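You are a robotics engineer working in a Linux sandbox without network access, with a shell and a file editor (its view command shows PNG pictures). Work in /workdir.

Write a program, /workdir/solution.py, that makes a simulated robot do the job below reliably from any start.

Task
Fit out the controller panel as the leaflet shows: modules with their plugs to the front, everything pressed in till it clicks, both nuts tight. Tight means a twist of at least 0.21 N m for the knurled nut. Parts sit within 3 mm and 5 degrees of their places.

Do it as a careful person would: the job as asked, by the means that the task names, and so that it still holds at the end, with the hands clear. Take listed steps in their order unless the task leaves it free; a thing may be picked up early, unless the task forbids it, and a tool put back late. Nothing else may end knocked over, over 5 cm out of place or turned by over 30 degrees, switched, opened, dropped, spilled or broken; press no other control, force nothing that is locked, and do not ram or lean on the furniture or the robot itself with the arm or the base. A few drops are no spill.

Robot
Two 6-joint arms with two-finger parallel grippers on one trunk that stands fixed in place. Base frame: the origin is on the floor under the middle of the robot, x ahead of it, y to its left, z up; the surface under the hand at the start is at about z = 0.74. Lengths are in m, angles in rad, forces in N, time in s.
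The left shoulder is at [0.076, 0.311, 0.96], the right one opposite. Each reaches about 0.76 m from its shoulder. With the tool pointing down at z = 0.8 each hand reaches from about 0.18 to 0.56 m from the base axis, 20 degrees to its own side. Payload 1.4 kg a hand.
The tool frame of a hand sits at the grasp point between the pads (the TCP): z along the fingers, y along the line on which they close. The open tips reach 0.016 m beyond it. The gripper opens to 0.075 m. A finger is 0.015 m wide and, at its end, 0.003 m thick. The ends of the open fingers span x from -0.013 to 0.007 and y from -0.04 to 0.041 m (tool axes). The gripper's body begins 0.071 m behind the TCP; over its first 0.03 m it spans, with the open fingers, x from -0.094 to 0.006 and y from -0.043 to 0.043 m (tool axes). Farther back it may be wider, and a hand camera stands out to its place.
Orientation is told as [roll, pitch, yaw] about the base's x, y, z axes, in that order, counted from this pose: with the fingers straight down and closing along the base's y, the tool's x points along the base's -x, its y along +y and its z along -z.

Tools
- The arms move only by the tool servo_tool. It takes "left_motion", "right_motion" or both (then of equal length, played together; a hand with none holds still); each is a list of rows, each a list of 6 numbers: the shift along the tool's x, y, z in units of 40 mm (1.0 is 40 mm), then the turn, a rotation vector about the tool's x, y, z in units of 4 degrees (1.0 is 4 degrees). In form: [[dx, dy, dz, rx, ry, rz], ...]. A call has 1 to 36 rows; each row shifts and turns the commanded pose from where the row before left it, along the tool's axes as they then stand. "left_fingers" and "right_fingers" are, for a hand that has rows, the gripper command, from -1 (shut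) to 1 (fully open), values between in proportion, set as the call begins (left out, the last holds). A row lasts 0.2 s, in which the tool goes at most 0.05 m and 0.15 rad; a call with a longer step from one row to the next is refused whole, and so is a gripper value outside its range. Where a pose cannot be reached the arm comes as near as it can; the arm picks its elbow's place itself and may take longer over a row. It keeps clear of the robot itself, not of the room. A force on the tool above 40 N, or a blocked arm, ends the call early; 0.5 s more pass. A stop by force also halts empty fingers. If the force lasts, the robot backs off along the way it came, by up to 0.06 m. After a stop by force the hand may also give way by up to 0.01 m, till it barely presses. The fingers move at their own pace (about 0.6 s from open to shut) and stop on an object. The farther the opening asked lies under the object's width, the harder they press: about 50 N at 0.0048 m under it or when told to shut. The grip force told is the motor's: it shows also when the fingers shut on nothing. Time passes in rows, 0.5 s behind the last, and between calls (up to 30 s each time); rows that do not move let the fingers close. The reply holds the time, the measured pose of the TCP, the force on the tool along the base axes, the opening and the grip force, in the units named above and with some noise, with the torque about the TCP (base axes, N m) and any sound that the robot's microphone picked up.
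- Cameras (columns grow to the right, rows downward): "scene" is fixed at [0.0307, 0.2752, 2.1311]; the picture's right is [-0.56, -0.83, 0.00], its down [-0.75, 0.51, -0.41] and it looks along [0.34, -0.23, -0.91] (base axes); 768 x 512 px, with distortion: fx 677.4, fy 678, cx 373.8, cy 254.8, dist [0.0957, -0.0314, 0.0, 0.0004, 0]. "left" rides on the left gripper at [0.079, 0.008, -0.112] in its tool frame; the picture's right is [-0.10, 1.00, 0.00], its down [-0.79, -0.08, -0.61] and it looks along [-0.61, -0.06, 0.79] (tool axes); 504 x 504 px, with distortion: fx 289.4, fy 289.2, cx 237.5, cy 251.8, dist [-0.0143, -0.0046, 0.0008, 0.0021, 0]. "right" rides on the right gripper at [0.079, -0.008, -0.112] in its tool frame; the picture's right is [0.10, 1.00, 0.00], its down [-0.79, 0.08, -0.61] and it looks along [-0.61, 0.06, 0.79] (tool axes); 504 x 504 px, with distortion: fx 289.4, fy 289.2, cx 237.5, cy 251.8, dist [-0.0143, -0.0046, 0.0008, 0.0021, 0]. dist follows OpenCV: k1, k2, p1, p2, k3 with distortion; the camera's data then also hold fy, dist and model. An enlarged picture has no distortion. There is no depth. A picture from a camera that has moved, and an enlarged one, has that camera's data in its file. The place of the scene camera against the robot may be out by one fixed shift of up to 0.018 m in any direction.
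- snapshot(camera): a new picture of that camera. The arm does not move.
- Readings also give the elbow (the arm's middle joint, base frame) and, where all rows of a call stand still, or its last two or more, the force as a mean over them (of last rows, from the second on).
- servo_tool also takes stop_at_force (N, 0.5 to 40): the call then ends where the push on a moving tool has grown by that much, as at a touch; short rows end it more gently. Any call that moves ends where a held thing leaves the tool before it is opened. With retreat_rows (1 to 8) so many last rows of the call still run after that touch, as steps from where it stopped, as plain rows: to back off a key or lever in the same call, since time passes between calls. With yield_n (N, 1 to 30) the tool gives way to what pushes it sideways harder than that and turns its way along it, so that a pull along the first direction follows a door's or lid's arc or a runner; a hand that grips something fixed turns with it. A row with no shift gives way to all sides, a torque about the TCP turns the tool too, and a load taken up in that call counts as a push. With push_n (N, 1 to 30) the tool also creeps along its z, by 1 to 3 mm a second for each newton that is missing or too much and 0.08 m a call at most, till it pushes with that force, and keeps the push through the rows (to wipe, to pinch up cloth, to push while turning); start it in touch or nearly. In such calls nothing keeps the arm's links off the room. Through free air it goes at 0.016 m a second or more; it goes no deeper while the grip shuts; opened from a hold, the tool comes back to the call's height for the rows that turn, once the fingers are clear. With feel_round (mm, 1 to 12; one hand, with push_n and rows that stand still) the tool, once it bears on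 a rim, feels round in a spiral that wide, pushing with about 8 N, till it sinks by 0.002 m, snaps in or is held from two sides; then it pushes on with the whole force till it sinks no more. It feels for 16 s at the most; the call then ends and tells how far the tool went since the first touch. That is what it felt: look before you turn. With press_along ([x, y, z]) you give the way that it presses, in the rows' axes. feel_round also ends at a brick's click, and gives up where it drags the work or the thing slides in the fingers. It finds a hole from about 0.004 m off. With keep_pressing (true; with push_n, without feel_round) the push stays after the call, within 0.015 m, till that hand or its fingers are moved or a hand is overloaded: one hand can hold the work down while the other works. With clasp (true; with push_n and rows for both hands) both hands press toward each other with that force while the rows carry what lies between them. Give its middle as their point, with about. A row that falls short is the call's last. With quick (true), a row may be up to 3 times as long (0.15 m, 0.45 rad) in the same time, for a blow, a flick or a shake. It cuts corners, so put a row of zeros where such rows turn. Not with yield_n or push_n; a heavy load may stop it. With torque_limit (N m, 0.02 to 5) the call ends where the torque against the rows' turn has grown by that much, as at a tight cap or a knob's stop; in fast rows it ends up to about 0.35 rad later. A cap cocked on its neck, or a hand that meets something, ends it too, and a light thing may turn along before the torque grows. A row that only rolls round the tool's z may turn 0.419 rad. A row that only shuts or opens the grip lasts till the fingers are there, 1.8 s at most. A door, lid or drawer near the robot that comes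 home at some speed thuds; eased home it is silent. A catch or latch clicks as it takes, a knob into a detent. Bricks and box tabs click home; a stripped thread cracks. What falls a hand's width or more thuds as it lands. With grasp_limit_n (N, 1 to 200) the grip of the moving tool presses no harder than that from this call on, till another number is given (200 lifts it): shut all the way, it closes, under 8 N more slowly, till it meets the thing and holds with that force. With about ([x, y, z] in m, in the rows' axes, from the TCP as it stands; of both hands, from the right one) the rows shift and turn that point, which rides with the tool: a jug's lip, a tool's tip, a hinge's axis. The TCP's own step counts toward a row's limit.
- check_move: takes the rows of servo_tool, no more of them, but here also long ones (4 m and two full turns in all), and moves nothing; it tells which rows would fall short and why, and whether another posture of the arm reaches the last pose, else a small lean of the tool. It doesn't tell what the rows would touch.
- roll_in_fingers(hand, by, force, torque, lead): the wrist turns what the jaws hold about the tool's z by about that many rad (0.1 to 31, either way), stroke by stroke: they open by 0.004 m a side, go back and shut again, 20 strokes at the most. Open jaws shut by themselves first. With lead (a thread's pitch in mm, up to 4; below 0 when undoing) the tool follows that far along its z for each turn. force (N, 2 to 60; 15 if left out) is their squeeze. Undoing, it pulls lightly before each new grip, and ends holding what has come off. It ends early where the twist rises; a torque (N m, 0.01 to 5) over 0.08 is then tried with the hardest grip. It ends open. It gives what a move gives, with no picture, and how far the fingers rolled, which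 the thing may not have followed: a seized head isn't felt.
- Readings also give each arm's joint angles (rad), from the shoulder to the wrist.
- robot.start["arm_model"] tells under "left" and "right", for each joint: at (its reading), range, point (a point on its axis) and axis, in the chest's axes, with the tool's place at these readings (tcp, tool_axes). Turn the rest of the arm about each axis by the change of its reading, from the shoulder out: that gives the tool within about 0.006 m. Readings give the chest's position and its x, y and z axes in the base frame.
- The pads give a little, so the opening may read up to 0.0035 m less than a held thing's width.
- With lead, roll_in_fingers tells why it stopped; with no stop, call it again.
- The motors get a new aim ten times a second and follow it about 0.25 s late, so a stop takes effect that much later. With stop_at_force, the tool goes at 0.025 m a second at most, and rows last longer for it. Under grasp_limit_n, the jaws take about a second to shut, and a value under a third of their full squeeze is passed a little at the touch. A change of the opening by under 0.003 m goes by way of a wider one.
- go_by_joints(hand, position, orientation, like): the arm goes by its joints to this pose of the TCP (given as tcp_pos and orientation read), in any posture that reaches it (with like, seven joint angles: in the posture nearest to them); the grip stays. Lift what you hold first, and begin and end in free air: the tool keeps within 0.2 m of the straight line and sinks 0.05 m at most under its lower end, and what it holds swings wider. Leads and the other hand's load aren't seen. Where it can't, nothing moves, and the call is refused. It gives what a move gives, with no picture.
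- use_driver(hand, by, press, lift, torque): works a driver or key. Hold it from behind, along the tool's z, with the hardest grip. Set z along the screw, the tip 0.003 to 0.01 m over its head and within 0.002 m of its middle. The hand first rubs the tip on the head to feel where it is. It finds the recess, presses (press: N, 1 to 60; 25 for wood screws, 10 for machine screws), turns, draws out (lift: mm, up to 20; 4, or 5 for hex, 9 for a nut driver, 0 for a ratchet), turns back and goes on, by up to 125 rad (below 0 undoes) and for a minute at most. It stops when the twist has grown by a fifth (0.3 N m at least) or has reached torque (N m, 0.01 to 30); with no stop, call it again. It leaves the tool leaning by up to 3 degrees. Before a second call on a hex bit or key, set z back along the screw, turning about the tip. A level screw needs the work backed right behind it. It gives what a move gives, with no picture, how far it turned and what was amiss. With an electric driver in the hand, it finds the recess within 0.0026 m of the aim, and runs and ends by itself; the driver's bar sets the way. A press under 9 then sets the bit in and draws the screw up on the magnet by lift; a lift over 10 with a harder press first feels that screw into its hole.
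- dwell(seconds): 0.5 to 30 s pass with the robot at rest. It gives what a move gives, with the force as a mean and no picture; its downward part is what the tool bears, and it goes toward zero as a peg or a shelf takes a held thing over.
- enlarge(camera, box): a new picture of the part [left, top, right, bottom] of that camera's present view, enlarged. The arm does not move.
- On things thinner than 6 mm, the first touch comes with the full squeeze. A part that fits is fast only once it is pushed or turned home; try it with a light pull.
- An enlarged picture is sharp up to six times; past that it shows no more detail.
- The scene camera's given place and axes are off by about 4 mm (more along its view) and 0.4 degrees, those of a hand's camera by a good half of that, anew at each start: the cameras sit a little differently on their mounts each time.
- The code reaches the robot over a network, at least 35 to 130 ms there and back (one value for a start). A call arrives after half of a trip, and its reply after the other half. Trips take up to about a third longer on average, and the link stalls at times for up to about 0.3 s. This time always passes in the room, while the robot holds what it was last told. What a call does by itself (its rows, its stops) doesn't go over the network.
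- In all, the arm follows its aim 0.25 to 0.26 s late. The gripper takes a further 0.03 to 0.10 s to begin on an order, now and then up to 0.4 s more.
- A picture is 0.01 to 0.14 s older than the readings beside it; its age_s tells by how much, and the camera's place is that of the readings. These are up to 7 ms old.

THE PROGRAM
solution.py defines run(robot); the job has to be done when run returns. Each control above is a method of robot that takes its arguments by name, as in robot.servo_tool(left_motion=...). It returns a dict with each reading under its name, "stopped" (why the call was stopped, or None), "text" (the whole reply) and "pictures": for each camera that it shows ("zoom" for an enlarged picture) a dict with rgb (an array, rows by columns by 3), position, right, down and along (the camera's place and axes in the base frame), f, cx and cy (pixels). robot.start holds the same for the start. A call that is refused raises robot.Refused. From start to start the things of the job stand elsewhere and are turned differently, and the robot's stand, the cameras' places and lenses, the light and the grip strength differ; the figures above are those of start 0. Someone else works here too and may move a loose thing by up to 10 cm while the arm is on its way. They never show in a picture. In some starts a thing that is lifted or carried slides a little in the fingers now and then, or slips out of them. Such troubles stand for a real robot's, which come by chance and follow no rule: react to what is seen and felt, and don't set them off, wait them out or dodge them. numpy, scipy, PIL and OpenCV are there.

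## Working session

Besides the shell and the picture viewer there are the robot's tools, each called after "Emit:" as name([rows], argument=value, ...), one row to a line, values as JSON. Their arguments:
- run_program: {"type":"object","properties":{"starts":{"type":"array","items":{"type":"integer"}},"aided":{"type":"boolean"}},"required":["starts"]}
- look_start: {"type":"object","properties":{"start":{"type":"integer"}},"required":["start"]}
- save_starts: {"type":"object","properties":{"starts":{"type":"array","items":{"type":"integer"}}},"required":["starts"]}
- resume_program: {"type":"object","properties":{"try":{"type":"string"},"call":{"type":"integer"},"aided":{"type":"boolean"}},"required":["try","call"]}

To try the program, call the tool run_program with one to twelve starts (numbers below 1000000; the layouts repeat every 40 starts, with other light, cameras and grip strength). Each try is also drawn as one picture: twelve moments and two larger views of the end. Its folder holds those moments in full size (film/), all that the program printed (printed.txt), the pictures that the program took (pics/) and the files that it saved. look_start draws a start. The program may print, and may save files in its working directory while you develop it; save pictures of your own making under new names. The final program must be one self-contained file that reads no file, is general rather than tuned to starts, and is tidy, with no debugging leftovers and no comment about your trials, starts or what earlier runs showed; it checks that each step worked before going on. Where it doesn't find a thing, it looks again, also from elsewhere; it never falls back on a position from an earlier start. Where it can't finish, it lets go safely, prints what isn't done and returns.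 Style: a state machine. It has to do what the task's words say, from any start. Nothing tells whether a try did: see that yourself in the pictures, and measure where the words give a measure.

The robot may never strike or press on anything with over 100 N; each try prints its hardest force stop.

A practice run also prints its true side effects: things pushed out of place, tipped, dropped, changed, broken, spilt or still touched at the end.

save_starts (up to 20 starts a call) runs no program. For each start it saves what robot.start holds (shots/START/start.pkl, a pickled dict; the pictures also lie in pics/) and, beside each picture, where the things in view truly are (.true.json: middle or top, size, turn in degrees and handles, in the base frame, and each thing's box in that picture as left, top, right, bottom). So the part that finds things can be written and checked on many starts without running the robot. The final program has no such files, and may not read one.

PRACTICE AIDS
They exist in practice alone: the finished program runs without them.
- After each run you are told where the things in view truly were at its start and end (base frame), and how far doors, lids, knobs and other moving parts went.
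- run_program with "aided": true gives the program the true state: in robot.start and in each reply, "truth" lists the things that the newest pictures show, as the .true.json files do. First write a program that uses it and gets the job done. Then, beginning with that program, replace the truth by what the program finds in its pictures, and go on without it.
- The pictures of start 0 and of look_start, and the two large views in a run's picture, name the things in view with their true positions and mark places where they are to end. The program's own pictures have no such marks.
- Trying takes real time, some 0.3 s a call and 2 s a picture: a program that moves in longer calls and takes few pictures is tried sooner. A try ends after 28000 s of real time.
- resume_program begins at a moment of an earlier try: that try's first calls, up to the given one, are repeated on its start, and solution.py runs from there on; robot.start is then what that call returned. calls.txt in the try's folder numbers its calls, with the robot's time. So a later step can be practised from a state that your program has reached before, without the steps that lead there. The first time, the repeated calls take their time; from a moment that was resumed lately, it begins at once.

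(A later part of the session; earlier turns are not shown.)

```bash
cd /workdir; ls; cp -r src src_017; wc -l src/*; cat plan.py; cat devtail.py; cat build.py
```

```text
an10.py
an11.py
an12.py
an13.py
an14.py
an15.py
an16.py
an17.py
an18.py
an19.py
an2.py
an20.py
an21.py
an22.py
an23.py
an24.py
an25.py
an26.py
an3.py
an4.py
an5.py
an6.py
an7.py
an8.py
an9.py
ana1.py
at1.py
at2.py
at3.py
at4.py
at5.py
at6.py
ba0.py
ba1.py
ba2.py
ba3.py
bal.py
build.py
dev.py
devtail.py
e1.py
e2.py
e3.py
e4.py
ed.py
fake.py
feas.py
fing0.py
fing1.py
kin.py
lg.sh
lib0.py
lib1.py
mont.py
ov.py
pics
plan.py
plan_f.py
plan_keep.py
plot.py
pm0.py
pm1.py
pm2.py
pm3.py
pw.py
raw.py
runs
sd0.py
sd1.py
sd2.py
seq.py
shots
show.sh
sid.py
sid2.py
solution.py
src
src_011
src_013
src_014
src_016
start0
starts.py
sv.py
sv2.py
t1.py
t10.py
t11.py
t12.py
t13.py
t14.py
t2.py
t3.py
t4.py
t5.py
t6.py
t7.py
t8.py
t9.py
tb.py
v
x1.py
x2.py
x3.py
xcommon.py
   125 src/a_geo.py
   366 src/b_vis.py
   253 src/c_parts.py
   283 src/d_arm.py
   338 src/e_hand.py
   186 src/f_find.py
   351 src/g_plan.py
   672 src/h_job.py
  2574 total
_PLAN = {n: [17] for n in range(20)}


# ======== development instrumentation (not part of the final program)
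import pickle as _pickle, time as _time, traceback as _tb
_LOG = open('log.txt', 'w'); _REC = []; _N = [0]; _T = [0.0]; _LOOKS = []
np.set_printoptions(precision=1, suppress=True, linewidth=220)
def log(*a):
    print(f'[{_N[0]} {_T[0]:.0f}s]', *a, file=_LOG, flush=True)
def md(v): return np.r_[v[:3] * 1e3, v[3:] / DEG]
def pr(T): return np.r_[T[:3, 3] * 1e3, turn_of(T[:3, :3]) / DEG]
_STD = ('t:', 'left_', 'right_', 'chest ', 'left joints', 'right joints')
class Spy:
    def __init__(s, robot): s._r = robot; s.start = robot.start; s.Refused = robot.Refused
    def __getattr__(s, name):
        def call(**k):
            r = getattr(s._r, name)(**k); _N[0] += 1; _T[0] = r.get('t', _T[0])
            for shot in r.get('pictures', {}).values(): shot['call'] = _N[0]
            _REC.append((name, k, {a: b if a != 'pictures' else {c: {e: f for e, f in d.items() if e != 'rgb'} for c, d in b.items()} for a, b in r.items()}))
            extra = [l for l in r['text'].split('\n') if l and not l.startswith(_STD + ('stops so far',))]
            if (extra and name not in ('snapshot', 'enlarge')) or r['stopped']: log('   >>', name, r['stopped'], ' | '.join(extra)[:400])
            return r
        return call
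_pinit = Picture.__init__
def _pi(self, shot, *a, **k):
    _pinit(self, shot, *a, **k); self.call = shot.get('call', 0)
Picture.__init__ = _pi
_find = find_pose
def find_pose(pictures, shape, guess, doubt, pivot, others=(), **k):
    t = _time.process_time(); f = _find(pictures, shape, guess, doubt, pivot, others, **k)
    name = next((th.name for th in _THINGS if th.shape is shape), '?')
    own = apply(inv(guess), pivot)
    log(f'   fit#{len(_LOOKS)} {name} {f.score:.2f}/{f.count} d', md(np.r_[apply(f.pose, own) - pivot, gap(guess, f.pose)[3:]]), 'prior', md(np.sqrt(np.diag(doubt))), 'post', md(np.sqrt(np.diag(f.doubt))) if f.doubt is not None else None, f'{_time.process_time() - t:.1f}s')
    _LOOKS.append(dict(name=name, pics=[(p.call, p.pose.copy(), p.grain) for p in pictures], shape=(shape.solids, shape.edges), guess=guess, doubt=doubt, pivot=pivot, pose=f.pose, score=f.score, post=f.doubt, others=[(o.solids, T, s) for o, T, s in others]))
    return f
_correct = Arm.correct; _FIX = []
def _co(self, thing, fit, point):
    _FIX.append(dict(side=self.side, name=thing.name, q=self.q.copy(), sense=self.sense.copy(), seen=inv(self.pose) @ fit.pose, pose=thing.pose.copy(), post=fit.doubt, point=point, call=_N[0], aim=self.aim.copy()))
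    return _correct(self, thing, fit, point)
Arm.correct = _co
_THINGS = []
_hinit = Hand.__init__
def _hi(self, robot, side, things):
    global _THINGS
    _THINGS = things; _hinit(self, robot, side, things)
Hand.__init__ = _hi
def _desc(m, part):
    if m is None: return 'NONE'
    G = m.target @ m.held; lean = np.degrees(np.arccos(-G[2, 2])); hd = lambda T: np.degrees(np.arctan2(-T[0, 1], T[1, 1]))
    tip = apply(m.held, FINGER_TIP * MM) / MM
    return (f"{m.hand.side} lean {lean:.0f} " + (f"from {hd(part.pose @ m.entry):.0f} " if part.pose is not None else '') + f"to {hd(G):.0f} tip {tip.round(0)} skew {np.degrees(np.linalg.norm(gap(m.entry, m.held)[3:])):.0f} "
            + (f'seat dz {(m.target[2, 3] - part.goal[2, 3]) / MM:.0f}' if np.linalg.norm(m.target[:2, 3] - part.goal[:2, 3]) < .01 else f'stand {pr(m.target)}') + f' cost {m.cost:.1f}')
def _wrap(name):
    inner = getattr(Job, name)
    def state(self):
        log(f'== {name}', self.part.name if self.part else '')
        t = _time.process_time(); nxt = inner(self); h = self.hand
        if name in ('survey', 'find', 'tour', 'look_around'):
            log('   ', ' | '.join(f'{th.name} {None if th.pose is None else pr(th.pose).round(0)}' for th in self.things if name == 'survey' or th is self.part or th.pose is None))
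        if name in ('plan', 'carry'): log('   ', self.part.name, _desc(self.move, self.part))
        if nxt == self.drag: log('    tug', self.tug.hand.side, 'tool', pr(self.tug.tool), 'hooked', self.tug.hooked, 'spot', self.tug.spot * 1e3, 'way', self.tug.way * 1e3, 'cost', round(self.tug.cost, 1), 'bar', pr(self.part.pose))
        if name in ('fitted', 'calibrate'): log('    errors', *[(a.side[0], (a.offsets(a.q, 0.) * 1e3).round(), (a.errors[18:] * 1e3).round()) for a in self.hands])
        if name == 'drag' and self.part.pose is not None: log('    bar now', pr(self.part.pose))
        if name == 'land' and self.miss is not None: log('    miss', md(self.miss), 'F', h.reading('wrist_force'))
        if name == 'push': log('    read', md(self.part.off_seat(h.pose @ h.hold)))
        if name == 'push' and h.heard('snap'): h.load_in_place()
        if name == 'regrip' and h.load: log('    regripped', round(h.opening, 1), 'depth', round(64 - apply(inv(h.hold), PAD * MM)[:, 2].min() * 1e3, 1), 'miss', md(self.miss))
        if name == 'pick' and h.load: log('    opening', round(h.opening, 1), 'hold vs plan', pr(self.move.held @ h.hold))
        if name in ('screw', 'reach_nut') and self.heights: log('    height', round(self.heights[-1], 2), 'start err', md(gap(self.strokes.start(self.heights[-1]), h.pose)))
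        if name == 'check' and self.part.pose is not None: log('    off seat', md(self.part.off_seat(self.part.pose)))
        if _time.process_time() - t > 4: log(f'    cpu {_time.process_time() - t:.0f}s')
        if _T[0] > _LIMIT[0]: raise SystemExit
        return nxt
    state.__name__ = name; setattr(Job, name, state)
_finish = Job.finish
def _skip(self):
    if not self.waiting or self.panel.pose is None or not _SKIP: return _finish(self)
    log('!!!! GIVING UP on', self.waiting[0].name); print('gave up on', self.waiting[0].name)
    self.tries.clear(); h = self.hand
    if h is not None:
        with contextlib.suppress(Trouble):
            if h.load: self.set_down()
        with contextlib.suppress(Trouble):
            h.load = None; h.send(h.q + h.lag[:, 0], min(h.opening + 12, 75), grasp_limit_n=200); h.glide([h.aloft(raised(h.pose, .03))], .5)
    p = self.waiting.pop(0)
    self.waiting[:] = [o for o in self.waiting if not (p.kind is MODULE and o.kind is PLUG and o.colour == p.colour)]
    return self.choose
_skip.__name__ = 'finish'; Job.finish = _skip
for _n, _f in list(vars(Job).items()):
    if callable(_f) and getattr(_f, '__code__', None) is not None and _f.__code__.co_argcount == 1 and _n not in ('run', 'scene_view', 'measure_nut', 'way_home') and not _n.startswith('_'): _wrap(_n)
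_search = search
def search(view, thing, known):
    f = _search(view, thing, known); log(f'   search {thing.name} {f.score:.2f}'); return f
_lip = Hand.load_in_place
def _li(self):
    p = _lip(self); log('    in place', None if p is None else md(self.load.off_seat(p))); return p
Hand.load_in_place = _li
_tight = Strokes.tighten
def _ti(self):
    h = self.hand; n = len(_REC); ok = _tight(self); s = h.side
    log('    tighten', ok, 'head', [round(np.degrees(r[s + '_orientation'][2]), 1) for _, _, r in _REC[n:]], 'open', [round(r[s + '_opening'] * 1e3, 1) for _, _, r in _REC[n:]], 'Tz', [r[s + '_wrist_torque'][2] for _, _, r in _REC[n:]]); return ok
Strokes.tighten = _ti
_dp = Descent.press
def _pp(self, force, step, steer=(0, 0), wiggle=0.0, twist=0.0):
    h = self.hand; a = h.pose; _dp(self, force, step, steer, wiggle, twist)
    W = np.linalg.solve(h.chain.jacobian(h.q, self.point).T, (h.aim - h.q - self.lead) * STIFFNESS)
    log(f'    pressed {h.side[0]} lean {np.degrees(np.arccos(-a[2, 2])):.0f} asked {force:.1f} step', np.asarray(step) * 1e3, 'got', W[:3], 'moved', md(gap(a, h.pose)))
Descent.press = _pp
_sh = Job.still_home
def _shm(self, part):
    ok = _sh(self, part); log('    still home', part.name, ok, None if part.pose is None else md(part.off_seat(part.pose))); return ok
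Job.still_home = _shm
_sc = Hand.sight_closely
def _scl(self, part):
    a = part.pose; ok = _sc(self, part)
    if np.linalg.norm(gap(a, part.pose)[3:]) > .5: log('    ATTITUDE changed', md(gap(a, part.pose)))
    return ok
Hand.sight_closely = _scl
_tr = Trouble.__init__
def _tro(self, *a): _tr(self, *a); log('    TROUBLE', *a)
Trouble.__init__ = _tro
_LIMIT = [420]; _SKIP = True
def _start_number(robot):
    p = np.array(robot.start['pictures']['scene']['position'])
    return next((n for n, q in _STARTS.items() if np.linalg.norm(p - q) < 1e-3), None)
_survey = Job.calibrate
def _sv(self):
    nxt = _survey(self); n = _start_number(self.robot); keep = _PLAN.get(n)
    if keep is not None and len(self.waiting) == 20: self.waiting[:] = [self.waiting[i] for i in keep]
    return nxt
_sv.__name__ = 'calibrate'; Job.calibrate = _sv
_run = run
def run(robot):
    try: _run(Spy(robot))
    except SystemExit: print('dev time limit')
    except Exception: log(_tb.format_exc()); print(_tb.format_exc()[-600:])
    finally: _pickle.dump(dict(start={a: b for a, b in robot.start.items() if a != 'pictures'}, rec=_REC, looks=_LOOKS, fix=_FIX), open('rec.pkl', 'wb'))
import sys,glob
src=''.join(open(f).read() for f in sorted(glob.glob('/workdir/src/[a-y]_*.py')))
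for extra in sys.argv[1:]: src+='\n\n'+open(extra).read()
compile(src,'solution.py','exec');open('/workdir/solution.py','w').write(src);print(len(src.split('\n')),'lines')
```

```bash
cd /workdir; cat src/h_job.py
```

```text
# ---------------------------------------------------------------- the job

FOUND = 0.56
CLICK_FORCES = (16, 20, 24)
TOP_GRIP = 6.5
AWKWARD = 6.0


class Job:
    """The state machine. Each state is a method that does one step, checks it and gives the next state."""

    def __init__(self, robot):
        self.robot = robot
        self.panel = Thing("panel", panel_shape())
        self.parts = parts_list(self.panel)
        self.waiting = list(self.parts)
        self.done = []
        self.fixtures = [Thing("plug rack", rack_shape(192, 9)), Thing("fuse rack", rack_shape(114, 14)),
                         Thing("rest", rest_shape())]
        self.things = [self.panel] + self.fixtures + self.waiting
        self.hands = [Hand(robot, side, self.things) for side in HANDS]
        self.scene_fix = np.eye(4)
        self.ghosts = []
        self.failures = []
        self.tries = collections.Counter()
        self.part = self.hand = self.planner = self.move = self.origin = None
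        self.descent = self.miss = self.tug = self.strokes = self.heights = None
        self.inspected = False

    def run(self):
        state = self.survey
        while state is not None:
            self.tries[state.__name__] += 1
            if self.tries[state.__name__] > (80 if state in (self.land, self.adjust, self.push, self.screw) else 12):
                state = self.finish
            try:
                state = state()
            except (Trouble, self.robot.Refused) as trouble:
                print(f"{state.__name__}: {trouble}")
                state = None if state == self.finish else self.recover

    # ------------------------------------------------------------ looking

    def scene_view(self):
        """The scene camera's view of the work area, sharpened by enlarged pictures, with both arms out of the way."""
        for hand in self.hands:
            hand.park()
        whole = Picture(self.robot.snapshot(camera="scene")["pictures"]["scene"])
        pixels = whole.project([(x, y, TABLE_Z + 0.02) for x in (0.31, 0.83) for y in (-0.48, 0.48)])
        low, high = pixels.min(0).clip(0, whole.size), pixels.max(0).clip(0, whole.size)
        size = whole.size * whole.focal[0] * 0.75 * MM / np.linalg.norm(whole.eye - (0.57, 0, TABLE_Z))
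        counts = np.ceil((high - low) / (0.9 * size)).astype(int)
        pictures = [whole]
        for corner in itertools.product(*map(np.linspace, low, high - size, counts)):
            reply = self.robot.enlarge(camera="scene", box=[int(v) for v in np.r_[corner, corner + size]])
            pictures.append(Picture(reply["pictures"]["zoom"]))
        for picture in pictures:
            picture.pose = self.scene_fix @ picture.pose
        return Overview(pictures)

    def search_for(self, things, view, doubt, ghosts=()):
        """Searches a view for the things, the larger and the brighter ones first, and notes those that it shows."""
        order = ["module", "rack", "bar", "relay", "fuse", "plug", "nut", "rest"]
        old = {thing: thing.pose for thing in things}
        for thing in things:
            thing.pose = None
        for thing in sorted(things, key=lambda thing: (order.index(thing.name.split()[-1]), "white" not in thing.name)):
            fit = search(view, thing, [other for other in self.things if other.pose is not None] + list(ghosts))
            lenience = 0.04 * min(self.tries["find"], 3) * (old[thing] is None)
            if fit.score > (FOUND - lenience if thing.loose else 0.35):
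                thing.lies(fit.pose, fit.doubt + doubt)
        for kind in (MODULE, PLUG):
            self.tell_grey_from_white([part for part in self.waiting if part in things and part.pose is not None
                                       and part.kind is kind and part.colour in ("grey", "white")], view)
        for thing, pose in old.items():
            if thing.pose is None and pose is not None and not any(
                    other.pose is not None and other.loose and np.linalg.norm(other.pose[:3, 3] - pose[:3, 3]) < 15 * MM
                    for other in self.things):
                thing.pose = pose

    @staticmethod
    def tell_grey_from_white(pair, view):
        if len(pair) == 2:
            grey, white = (view.lightness(part.shape, part.pose) for part in pair)
            if grey > 1.1 * white > 20:
                pair[0].pose, pair[1].pose = pair[1].pose, pair[0].pose

    def search_by_hand(self, hand, point):
        """Looks down on a point of the table with a hand's camera and searches there for what is missing."""
        self.use(hand)
        picture = hand.look_at(np.asarray(point))
        hand.sight(self.panel, picture)
        picture.pose = hand.pose @ hand.mount
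        missing = [thing for thing in self.things if thing.pose is None]
        self.search_for(missing, Overview([picture]), doubt_of((6, 6, 1), (0.5, 0.5, 2)))
        return picture

    def use(self, hand):
        self.hand = hand
        for other in self.hands:
            if other is not hand:
                other.park()

    def survey(self):
        """Finds the panel, and by it how the scene camera truly stands, and then all other things."""
        view = self.scene_view()
        fit = search(view, self.panel, [])
        if fit.score < 0.45:
            return self.survey_by_hand
        seen = fit_pose([view], self.panel.shape, fit.pose, doubt_of((10, 10, 12), (0.5, 0.5, 1)), (), (7, 4, 3, 3)).pose
        self.panel.lies(frame((*seen[:2, 3], TABLE_Z)) @ yawed(yaw_of(seen)), doubt_of(0.15, 0.07))
        self.scene_fix = self.panel.pose @ inv(seen)
        view.pose = self.scene_fix @ view.pose
        for things in (self.things[1:], [part for part in self.waiting if part.kind is BAR]):
            self.search_for(things, view, doubt_of((2.5, 2.5, 0.3), (0.3, 0.3, 2)))
        return self.calibrate

    def survey_by_hand(self):
        """Looks for the panel with the hands' cameras, where the scene camera doesn't show it."""
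        for hand, y in itertools.product(self.hands, (0.05, 0.25)):
            self.use(hand)
            fit = search(Overview([hand.look_at(np.array([0.55, y * hand.way]))]), self.panel, [])
            if fit.score > 0.4:
                self.panel.lies(frame((*fit.pose[:2, 3], TABLE_Z)) @ yawed(yaw_of(fit.pose)), doubt_of(0.15, 0.07))
                return self.calibrate
        return self.finish

    def calibrate(self):
        """Lets each hand learn how its camera sits and how far its arm is out, by looking at the panel."""
        for hand in self.hands:
            self.use(hand)
            hand.calibrate()
            seen = 0
            for x, y, z, lean in ((-105, 100, 190, 10), (-25, 30, 140, 35)):
                hand.travel(self.panel.pose @ shift(x, y * hand.way, z) @ leaning(0, lean * DEG), FULL_OPENING, 3)
                seen += hand.sight(self.panel, hand.picture())
            if not seen:
                return self.survey
        return self.tour

    def find(self):
        """Looks for all waiting parts anew with the scene camera."""
        self.search_for(list(self.waiting), self.scene_view(), doubt_of((3, 3, 0.3), (0.3, 0.3, 2)), self.ghosts)
        return self.tour

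    def tour(self):
        """Goes over the table with the hands' cameras for as long as a part is missing."""
        spots = [(0.52, 0.32), (0.68, 0.3), (0.55, 0.03), (0.36, 0.12), (0.36, 0.42)]
        aside = turned_about(UP, 2.4 * self.tries["tour"], np.array([0.03, 0, 0]))[:2]
        for (x, y), hand in itertools.product(spots, self.hands):
            if all(part.pose is not None for part in self.waiting):
                break
            self.search_by_hand(hand, (x, y * hand.way) + aside)
        return self.choose

    def look_around(self):
        """The part isn't where it was known to be: looks for it around there, on the table and up on the panel."""
        hand, part = self.hand, self.part
        ghost = Thing("ghost", part.shape, True).lies(part.pose)
        part.pose = None
        picture = self.search_by_hand(hand, ghost.pose[:2, 3])
        if np.linalg.norm(ghost.pose[:2, 3] - part.goal[:2, 3]) < 25 * MM:
            fit = hand.find(part, picture, ghost.pose, doubt_of(5, 5), ghost.pose[:3, 3])
            if fit.score > PLAIN:
                part.lies(fit.pose, fit.doubt + doubt_of(2, 1))
        if part.pose is not None:
            return self.choose
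        self.ghosts = self.ghosts[-3:] + [ghost]
        return self.find

    # ------------------------------------------------------------ choosing

    def choose(self):
        """Takes up the next part in the leaflet's order; of two like parts, the one that is easier to get."""
        if any(hand.popped for hand in self.hands):
            return self.inspect
        if not self.waiting:
            return self.finish
        if self.waiting[0].kind is BAR and not self.inspected:
            return self.inspect
        self.part = part = self.waiting[0]
        twin = next((other for other in self.waiting[1:] if other.name == part.name and other.pose is not None), None)
        if twin is not None:
            efforts = []
            for _ in range(2):
                efforts.append(self.effort(part))
                self.swap(part, twin)
            if efforts[1] < efforts[0] or part.pose is None:
                self.swap(part, twin)
        return self.find if part.pose is None else self.way_home() or self.plan

    def effort(self, part):
        if part.pose is not None and np.linalg.norm(part.pose[:2, 3] - part.goal[:2, 3]) < 10 * MM:
            return 0.0
        move = None if part.pose is None else self.plan_for(part).next_move()
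        return np.inf if move is None else move.cost

    def way_home(self):
        """The state that brings the part home if it already stands in its place."""
        if self.part.started and self.tries["press"] < 6:
            return self.reach_nut if self.part.kind is NUT else self.press
        return None

    @staticmethod
    def swap(part, twin):
        part.pose, part.doubt, twin.pose, twin.doubt = twin.pose, twin.doubt, part.pose, part.doubt

    def plan_for(self, part, things=None):
        return Planner(self.hands, part, self.things if things is None else things, self.failures)

    def plan(self):
        """Finds a move for the next part. Where that is awkward, the bar is pulled nearer or room is made first."""
        self.part = part = self.waiting[0]
        self.planner = self.plan_for(part)
        self.move = move = self.planner.next_move()
        if part.kind is BAR and (move is None or self.hard_to_grip(move) and self.tries["drag"] < 8):
            self.tug = Drag(self.hands, part, self.things)
            if np.isfinite(self.tug.cost):
                return self.drag
        if move is None or move.cost > AWKWARD and self.tries["set_down"] < 3:
            self.make_room(np.inf if move is None else move.cost)
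        return self.find if self.move is None else self.approach

    def hard_to_grip(self, move):
        """Whether the bar doesn't lie flat, or the fingers would have to turn it far where they have little hold."""
        bar = self.part
        return tilt_of(bar.pose) > ASLANT or move.skew > 20 * DEG and (bar.on_table or len(self.failures) > 2)

    def make_room(self, cost):
        """Where a much easier move is barred by loose parts, plans to take the worst of these out of the way."""
        easy = self.plan_for(self.part, [thing for thing in self.things if not thing.loose]).next_move()
        if easy is None or easy.cost > cost - 2.5:
            return
        least = self.plan_for(self.part, []).hindrance(easy)
        harms = {other: self.plan_for(self.part, [other]).hindrance(easy) - least
                 for other in self.waiting[1:] if other.pose is not None}
        for other in sorted((other for other in harms if harms[other] > 0.8), key=harms.get, reverse=True):
            planner = self.plan_for(other)
            move = planner.move_aside()
            if move is not None and move.cost < cost + 3:
                self.part, self.planner, self.move = other, planner, move
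                return

    def drag(self):
        """Pulls the bar nearer or pushes it over."""
        hand, part, tug = self.tug.hand, self.part, self.tug
        self.use(hand)
        hand.travel(tug.start(32), 0)
        self.origin = part.pose
        for height in (12, 2 * tug.hooked):
            if not hand.sight(part, hand.picture()):
                return self.look_around
            if self.has_moved(10, 8):
                return self.plan
            hand.glide([tug.start(height)], 0.25)
        tug.run()
        hand.lift(35)
        self.failures.clear()
        return self.look_around

    # ------------------------------------------------------------ picking up

    def above(self, height):
        """The tool's pose for the planned grip, raised till the fingertips are so many mm over the part."""
        pose = self.part.footing @ self.move.entry
        top = apply(self.part.pose, self.part.shape.corners)[:, 2].max()
        return raised(pose, top + height * MM - apply(pose, PAD * MM)[:, 2].min())

    def approach(self):
        """Goes over the part and makes sure that it is still there."""
        hand, part, move = self.move.hand, self.part, self.move
        self.use(hand)
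        openings = np.minimum(move.span + np.array([18, 13, 8]), FULL_OPENING)
        costs = strain(hand, np.array([part.footing @ move.entry] * 3), openings, self.planner.terrain)
        hand.travel(self.above(25), openings[np.argmin(costs + [0, 0.3, 1])])
        self.origin = part.pose
        if not hand.sight(part, hand.picture()):
            self.failures.append(move)
            return self.look_around
        return self.way_home() or (self.plan if self.has_moved(8, 10) else self.pick)

    def has_moved(self, shifts, turns):
        """Whether the part lies more than so many mm or degrees from where the move was planned for it."""
        moved = gap(self.origin, self.part.pose)
        return np.linalg.norm(moved[:3]) > shifts * MM or np.linalg.norm(moved[3:]) > turns * DEG

    def pick(self):
        """Lowers the fingers around the part, shuts them and lifts it. For a flat one they bear on the table."""
        hand, part, move = self.hand, self.part, self.move
        self.failures.append(move)
        hand.sounds.clear()
        for height in (6, 3):
            hand.glide([self.above(height)], 0.5 if height > 3 else 0.2)
            if not hand.sight_closely(part):
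                return self.look_around
            if self.has_moved(15, 20):
                return self.plan
            aside = (inv(self.above(height)) @ hand.pose)[1, 3] / MM
            if abs(aside) < (hand.opening - move.span) / 2 - 2.5:
                break
        entry = part.footing @ move.entry
        hand.glide([entry], 0.2)
        short = gap(entry, hand.pose)[2]
        if short > 1.5 * MM:
            hand.glide([raised(entry, -0.5 * short)], 0.2)
< truncated lines 308-364 >
... (self.planner.terrain.crowding(poses, part.shape.skin) + [0, 0.3, 0.3, 1.2, 1.8]
                 + lenient_strain(hand, poses @ inv(hand.hold), round(hand.opening), self.planner.terrain))
        hand.travel(poses[costs.argmin()] @ inv(hand.hold))
        picture, hold = hand.picture(), hand.hold
        seen = hand.search_load(picture, 2)
        if not (hand.sight(self.panel, picture, point) and seen):
            return self.back_off
        if np.linalg.norm(gap(hold, hand.hold)[3:]) > 6 * DEG:
            return self.carry
        hand.glide([self.over_seat(15) @ inv(hand.hold)], 0.3)
        picture = hand.close_up(part, hand.pose @ hand.hold, part.goal)
        hand.sight(self.panel, picture, point)
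        hand.sight_load(picture, 1, 1)
        self.descent = Descent(hand, self.over_seat(0) @ inv(hand.hold), point)
        return self.land

    def sunk(self, miss):
        """How many mm the part is in at such a miss; for the bar, at its higher end."""
        return -miss[2] / MM - BAR_HOLE * abs(miss[3]) * (self.part.kind is BAR)

    def land(self):
        """Lands the part lightly on its socket and looks whether it is in, or near enough to be pushed in."""
        kind, descent = self.part.kind, self.descent
        descent.run()
        pose = self.hand.load_in_place()
        if pose is None:
            return self.back_off
        self.miss = gap(self.over_seat(0), pose)
        if np.linalg.norm(self.miss[:2]) > 12 * MM or self.miss[2] > 10 * MM:
            return self.back_off
        if kind is NUT:
            return self.push if self.sunk(self.miss) > 2.5 else self.adjust
        aside = np.abs(self.miss[:2] - descent.spot).max() / MM + abs(self.miss[5]) * BAR_HOLE * (kind is BAR)
        return self.push if self.sunk(self.miss) > 1.5 or aside < 1.5 + 0.1 * descent.runs else self.adjust

    def adjust(self):
        if self.descent.runs >= (12 if self.part.kind is NUT else 8):
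            return self.back_off
        self.descent.take_out(self.miss)
        return self.land

    def back_off(self):
        """Lifts the part off to begin again, every other time with a new grip."""
        self.hand.relax()
        self.hand.lift(25)
        return self.hover if self.tries["back_off"] % 2 else self.set_down

    def push(self):
        """Pushes the part in, harder and with a wiggle if need be. One that came in aslant only goes partway."""
        hand, kind, descent = self.hand, self.part.kind, self.descent
        aslant = tilt_of(self.move.target) > 1 * DEG
        if kind is BAR:
            forces, depth, enough, least = (6, 7), kind.touch, 14, 9
        elif kind is NUT:
            forces, depth, enough, least = (5, 5), kind.touch - kind.catch, 7, 4.5
        elif aslant:
            forces, depth, enough, least = (7, 8), kind.touch - kind.catch, 3, 2.5
        else:
            forces, depth, enough, least = CLICK_FORCES, kind.touch, np.inf, min(3.5, kind.touch - kind.catch - 0.3)
        aside = self.miss[:2] - descent.spot
        sunk = self.sunk(self.miss)
        for i, force in enumerate(forces):
            if sunk > 1.5:
                step, steer = -UP * (depth - 2) * MM, (0, 0)
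            else:
                step, steer = np.zeros(3), -2 * aside / max(np.linalg.norm(aside), 1 * MM)
            descent.press(force, step, steer, 1.5 * (i > 0), 0.15 * (i > 0 and kind is BAR))
            if hand.heard("snap"):
                return self.let_go
            pose = hand.load_in_place()
            miss = self.miss if pose is None else gap(self.over_seat(0), pose)
            if np.linalg.norm(miss[:2]) > 8 * MM:
                return self.back_off
            sunk = sunk if pose is None else self.sunk(miss)
            if sunk > enough or i > 0 and sunk < least:
                break
        if sunk < least:
            return self.adjust
        return self.regrip if aslant else self.let_go

    def regrip(self):
        """Takes the module that stands aslant in its bay by its very top, where the fingers clear its neighbour."""
        hand, part = self.hand, self.part
        hand.relax()
        part.lies(hand.pose @ hand.hold, doubt_of(2, 2))
        goal = hand.pose
        hand.release(5)
        for look in range(4):
            excess, goal_excess = ((part.kind.height - TOP_GRIP) * MM - apply(inv(part.pose) @ pose, PAD * MM)[:, 2].min()
                                   for pose in (hand.pose, goal))
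            if look and abs(excess) < 1.2 * MM:
                break
            hand.glide([frame(part.pose[:3, 2] * goal_excess) @ goal], 0.2)
            picture = hand.close_up(part, part.pose)
            fit = hand.find(part, picture, part.pose, doubt_of(2, 2), hand.pose[:3, 3])
            part.pose = fit.pose if fit.score > SEEN else part.pose
        hand.send(hand.aim, 0, still=2)
        if abs(hand.opening - self.move.width + 1) > 3:
            hand.grip(self.move.width + 5)
            hand.lift(25)
            return self.check
        hand.load, hand.hold = part, inv(hand.pose) @ part.pose
        picture = hand.close_up(part, part.pose, part.goal)
        hand.sight(self.panel, picture, part.goal[:3, 3])
        hand.sight_load(picture, 2, 2)
        self.move.target = part.goal
        self.miss = gap(self.over_seat(0), hand.pose @ hand.hold)
        self.descent = Descent(hand, self.over_seat(0) @ inv(hand.hold), self.over_seat(0)[:3, 3])
        return self.push

    def let_go(self):
        """Opens the fingers and lifts them off; beside a module's neighbour, no wider than need be."""
        hand, part = self.hand, self.part
        hand.relax()
        part.lies(hand.pose @ hand.hold, doubt_of(2, 2))
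        if part.kind is MODULE:
            hand.release(3.5, -part.goal[:3, 1] * MM)
        else:
            hand.release(5)
        hand.lift(32)
        return self.reach_nut if part.kind is NUT else self.check

    def check(self):
        """Looks whether the part sits in its place, and whether it has clicked."""
        hand, part = self.hand, self.part
        seat = part.nearest_seat(part.pose)
        picture = hand.close_up(part, seat, raised(seat, 10 * MM))
        hand.sight(self.panel, picture, seat[:3, 3])
        clicked = hand.heard("snap")
        shares = (0,) if clicked else (0, 0.5, 1) if part.kind is BAR else (0.8,)
        fit = max((hand.find(part, picture, between(seat, part.pose, share), doubt_of((1, 1, 3), 2), seat[:3, 3])
                   for share in shares), key=lambda fit: fit.score)
        if fit.score < (PLAIN if part.kind is BAR else SEEN):
            return self.fitted if clicked else self.look_around
        part.pose = fit.pose
        off = part.off_seat(fit.pose)
        if not part.started:
            return self.fitted if clicked and off[2] < 4.5 * MM else self.plan
        level = part.kind is BAR and tilt_of(fit.pose) < 1.5 * DEG
        if clicked or off[2] < 1.5 * MM and (level or self.tries["press"] >= 3):
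            return self.fitted
        return self.way_home() or self.plan

    def press(self):
        """Presses a part home that stands in its place. The fingertips stand apart on it, so that it can't rock."""
        part = self.part
        length, width, _ = np.ptp(part.shape.solids[0][2], axis=0) / MM
        opening = max(width - 11, 0)
        spot = np.array([np.clip(70 * part.pose[2, 0], -length / 5, length / 5), 0, part.kind.height]) * MM
        top = apply(part.pose, spot)
        righting = (apply(part.nearest_seat(part.pose), spot) - top) * (1, 1, 0)
        tools = [leaning(yaw_of(self.panel.pose) + yaw * DEG, lean * DEG)
                 for yaw in range(-30, 31, 15) for lean in range(10, 61, 5)]
        poses = np.array([frame(top) @ shift(*-apply(tool, FINGER_TIP)) @ tool for tool in tools])
        terrain = Terrain([thing for thing in self.things if thing is not part])
        costs = [strain(hand, raised(poses, 2 * MM), opening, terrain) + (hand is not self.hand)
                 + 3 * poses[:, 2, 2] + np.abs(poses[:, 0, 1]) for hand in self.hands]
        if not np.isfinite(costs).any():
            return self.plan
        side, best = np.unravel_index(np.argmin(costs), np.shape(costs))
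        hand = self.hands[side]
        self.use(hand)
        hand.travel(raised(poses[best], 16 * MM), opening)
        hand.sight(self.panel, hand.picture(), top)
        descent = Descent(hand, poses[best], top)
        hand.sounds.clear()
        descent.run()
        for i, force in enumerate((8, 8) if part.kind is BAR else CLICK_FORCES[:2]):
            if not hand.heard("snap"):
                descent.press(force, 0.6 * righting, wiggle=1.5 * i)
        hand.relax()
        hand.glide([raised(hand.pose, 20 * MM)], 0.4, 40)
        return self.check

    # ------------------------------------------------------------ the nuts

    def measure_nut(self):
        """How many mm the nut stands over its seat; None where it isn't seen on its stud."""
        hand, part = self.hand, self.part
        picture = hand.close_up(part, part.pose, part.goal)
        hand.sight(self.panel, picture, part.pose[:3, 3])
        fit = hand.find(part, picture, part.pose, doubt_of((0.7, 0.7, 2.5), 1), part.pose[:3, 3])
        if fit.score < 0.8 * SEEN:
            return None
        part.pose = raised(part.goal, fit.pose[2, 3] - part.goal[2, 3])
        return (part.pose[2, 3] - part.goal[2, 3]) / MM

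    def reach_nut(self):
        """Brings the open fingers around the nut on its stud."""
        part = self.part
        part.lies(raised(part.goal, np.clip(part.pose[2, 3] - part.goal[2, 3], 0, NUT.catch * MM)), doubt_of(2, 2))
        self.strokes = Strokes(self.hands, part, Terrain([thing for thing in self.things if thing is not part]))
        self.use(self.strokes.hand)
        self.hand.travel(self.strokes.start(NUT.catch + 22), Strokes.OPENING)
        height = self.measure_nut()
        if height is None:
            return self.look_around
        self.hand.glide([self.strokes.start(height + 6)], 0.3)
        self.hand.sight(self.panel, self.hand.close_up(part, part.pose), part.pose[:3, 3])
        self.hand.glide([self.strokes.start(height)], 0.2)
        self.heights = [height]
        return self.screw

    def screw(self):
        """Gives the nut a stroke and watches it sink."""
        heights = self.heights
        self.strokes.line_up(heights[-1])
        self.strokes.turn(heights[-1])
        self.strokes.go_back(heights[-1])
        height = self.measure_nut()
        if height is None:
            self.hand.lift(30)
            return self.reach_nut
        heights.append(height)
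        return self.tighten if len(heights) > 2 and heights[-3] - height < 0.4 and height < 1.5 else self.screw

    def tighten(self):
        """Twists the nut tight; screws on where it turns out not to be down yet."""
        height = self.heights[-1]
        self.strokes.line_up(height)
        if not self.strokes.tighten():
            self.strokes.go_back(height)
            return self.screw
        self.hand.grip(Strokes.OPENING)
        self.hand.lift(40)
        return self.fitted

    def fitted(self):
        """Counts the part as one with the panel from now on."""
        self.done.append(self.part)
        self.assemble(self.done)
        self.waiting.remove(self.part)
        self.things.remove(self.part)
        self.tries.clear()
        self.failures.clear()
        return self.choose

    def assemble(self, parts):
        self.panel.shape = functools.reduce(lambda shape, part: shape.joined(part.shape, part.seat), parts,
                                            panel_shape())

    def inspect(self):
        """Looks over the parts that have clicked in, and puts those that have come loose back on the list."""
        self.inspected = not any(part.kind.foot for part in self.waiting)
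        plugged = [part.colour for part in self.done if part.kind is PLUG]
        bare = [part for part in self.done if not (part.kind is MODULE and part.colour in plugged)]
        for row in filter(None, ([part for part in bare if part.kind is kind] for kind in (MODULE, PLUG, RELAY, FUSE))):
            aside = np.mean([part.seat[1, 3] for part in row]) / MM
            hand = self.hands[0 if aside > -10 else 1]
            self.use(hand)
            hand.travel(self.panel.pose @ shift(-90, aside, 135) @ leaning(0, 20 * DEG), FULL_OPENING, 3)
            hand.sight(self.panel, hand.picture())
            for part in row:
                self.assemble([other for other in self.done if other is not part])
                if not self.still_home(part):
                    self.done.remove(part)
                    self.things.append(part)
                    self.waiting = sorted(self.waiting + [part], key=self.parts.index)
                self.assemble(self.done)
        for hand in self.hands:
            hand.popped = False
        return self.choose

    def still_home(self, part):
        """Whether a part is still pressed in; if not, notes where it is."""
        hand, seat = self.hand, part.goal
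        picture = hand.close_up(part, seat, raised(seat, 10 * MM))
        hand.sight(self.panel, picture, seat[:3, 3])
        fit = hand.find(part, picture, raised(seat, 1.5 * MM), doubt_of((0.7, 0.7, 3), 1.5), seat[:3, 3])
        part.lies(fit.pose if fit.score > SEEN else None, doubt_of(2, 2))
        return fit.count < 30 or fit.score > 0.3 and (fit.score < SEEN or part.off_seat(fit.pose)[2] < 2.6 * MM)

    # ------------------------------------------------------------ trouble and the end

    def recover(self):
        """After a move was cut short or the load was lost: backs off upward and carries on from there."""
        hand = self.hand
        if hand is None or self.panel.pose is None:
            return self.survey
        if hand.load and hand.heard("snap"):
            return self.let_go
        opening = None if hand.load else min(hand.opening + 8, FULL_OPENING)
        if hand.overstretched:
            hand.fold_back()
        hand.send(hand.q + hand.lag[:, 0], opening, grasp_limit_n=200)
        hand.glide([hand.aloft(raised(hand.pose, 20 * MM))], 0.5)
        if hand.load:
            return self.carry
        lying = self.part in self.waiting and self.part.pose is not None and not self.part.started
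        return self.look_around if lying else self.choose

    def finish(self):
        """Tells what isn't done, puts down what a hand still holds and takes both hands away."""
        if self.waiting:
            print("Not done:", ", ".join(part.name for part in self.waiting))
        else:
            print("The panel is fitted out.")
        with contextlib.suppress(Trouble):
            if self.hand is not None and self.hand.load:
                self.set_down()
        for hand in self.hands:
            if hand.parked:
                continue
            hand.release(8)
            hand.park()


def run(robot):
    Job(robot).run()
```

```bash
cd /workdir; sed -n 305,368p src/h_job.py; ls runs | tail -14; cat seq.py
```

```text
        short = gap(entry, hand.pose)[2]
        if short > 1.5 * MM:
            hand.glide([raised(entry, -0.5 * short)], 0.2)
        if gap(entry, hand.pose)[2] > 5 * MM:
            hand.lift(30)
            return self.plan
        if part.on_table and apply(entry, PAD * MM)[:, 2].min() < TABLE_Z + 4.5 * MM:
            force = -UP * (8 if part.kind is BAR else 2.5)
            hand.send(hand.aim + np.outer((0.5, 1), hand.bend(hand.q, force, entry[:3, 3])))
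        slide = (inv(hand.pose) @ entry)[:3, 3] * (1, 0, 1)
        with contextlib.suppress(Blocked):
            hand.send(hand.aim, 0, still=3)
        if not move.width - 4.5 < hand.opening < move.width + 7:
            hand.relax()
            hand.grip(min(move.span + 12, FULL_OPENING))
            hand.lift(30)
            return self.look_around
        hand.load, hand.hold = part, frame(slide) @ inv(move.held)
        self.origin, part.pose = part.footing, None
        hand.lift(45, 0.5)
        hand.search_load(hand.close_up(part, hand.pose @ hand.hold), 3)
        return self.carry

    def carry(self):
        """Chooses where to take the part, as it now lies in the fingers."""
        ready = self.part is self.waiting[0] and (self.hand.holds_firmly or self.tries["set_down"] > 3)
        self.move = self.planner.load_to_seat(self.hand) if ready else None
        return self.set_down if self.move is None else self.hover

    def set_down(self):
        """Stands the part on the table, to be taken anew."""
        hand, part = self.hand, self.part
        stand = self.planner.load_to_stand(hand)
        move = stand or self.planner.load_to_table(hand)
        target = self.origin if move is None else move.target
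        hand.travel(raised(target, 25 * MM) @ inv(hand.hold))
        hand.sight_load(hand.close_up(part, hand.pose @ hand.hold), 3, 4)
        hand.glide([raised(target, 14 * MM) @ inv(hand.hold)], 0.3)
        Descent(hand, target @ inv(hand.hold), target[:3, 3]).run(2.0)
        hand.relax()
        spot = (hand.pose @ hand.hold)[:3, 3]
        part.lies(frame((*spot[:2], target[2, 3]), target[:3, :3]), doubt_of((6, 6, 0.5), (0.7, 0.7, 4)))
        hand.release(8)
        hand.lift(30)
        return self.choose if stand else self.look_around

    # ------------------------------------------------------------ fitting

    def over_seat(self, height):
        """The part's pose so many mm above where it first touches the panel."""
        part, target = self.part, self.move.target
        return raised(target, part.goal[2, 3] + (part.kind.touch + height) * MM - target[2, 3])

    def hover(self):
        """Brings the part over its seat and measures both."""
        hand, part = self.hand, self.part
        point = self.over_seat(0)[:3, 3]
        steps = np.array([(0, 0, 32), (0, -14, 32), (0, 14, 32), (0, 0, 50), (0, 0, 70)])
        poses = np.array([shift(*self.panel.pose[:3, :3] @ step) @ self.over_seat(0) for step in steps])
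        costs = (self.planner.terrain.crowding(poses, part.shape.skin) + [0, 0.3, 0.3, 1.2, 1.8]
                 + lenient_strain(hand, poses @ inv(hand.hold), round(hand.opening), self.planner.terrain))
        hand.travel(poses[costs.argmin()] @ inv(hand.hold))
        picture, hold = hand.picture(), hand.hold
        seen = hand.search_load(picture, 2)
016_start3
016_start4
017_start1
017_start10
017_start12
017_start15
017_start17
017_start18
017_start19
017_start2
017_start3
017_start4
017_start6
017_start9
import sys,re,glob
pat=sys.argv[1]; 
for run in sys.argv[2:]:
  for f in sorted(glob.glob(f'runs/{run}*/log.txt'),key=lambda f:int(re.search(r'start(\d+)',f)[1])):
    cur=None; out=[]
    def flush():
        if cur and re.search(pat,cur) and out: print(f.split('/')[1][4:],cur,':',' '.join(out))
    for l in open(f):
        m=re.match(r'\[(\d+) (\d+)s\] (.*)',l)
        if not m: continue
        c,t,x=m[1],m[2],m[3].strip(); x=re.sub(r'\s+',' ',x).replace('[ ','[')
        if x.startswith('=='):
            w=x.split(' ',2); st=w[1]; nm=w[2] if len(w)>2 else ''
            if st=='choose': continue
            if nm!=cur: flush(); cur=nm; out=[]
            if st in('regrip','press','push','back_off','set_down','look_around','find','fitted','pick','hover','reach_nut','tighten'): out.append({'press':'\n    PRESS','push':'PUSH','pick':'\n   pick','hover':'hov'}.get(st,st)+(f'@{c}' if st in('regrip','press','push','pick','look_around','back_off','reach_nut') else ''))
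            if st=='screw': out.append('s')
            if st=='land': out.append('.')
        elif 'heard: snap' in x: out.append('SNAP')
        elif x.startswith('TROUBLE'): out.append('!'+('blk' if 'blocked' in x else 'slip' if 'slipped' in x else 'left' if 'left the' in x else 'F40'))
        elif x.startswith('off seat'): out.append('off'+x[9:])
        elif re.match(r'(left|right) lean \d+ to',x): out.append('('+re.sub(r' tip.*skew \d+','',x).replace('left lean ','L').replace('right lean ','R').split(' cost')[0]+')')
        elif x.startswith('pressed'): out.append(x.split()[1]+x.split()[3]+'/'+x.split()[5]+'N')
        elif 'GIVING' in x: out.append('GIVEUP')
    flush()
```

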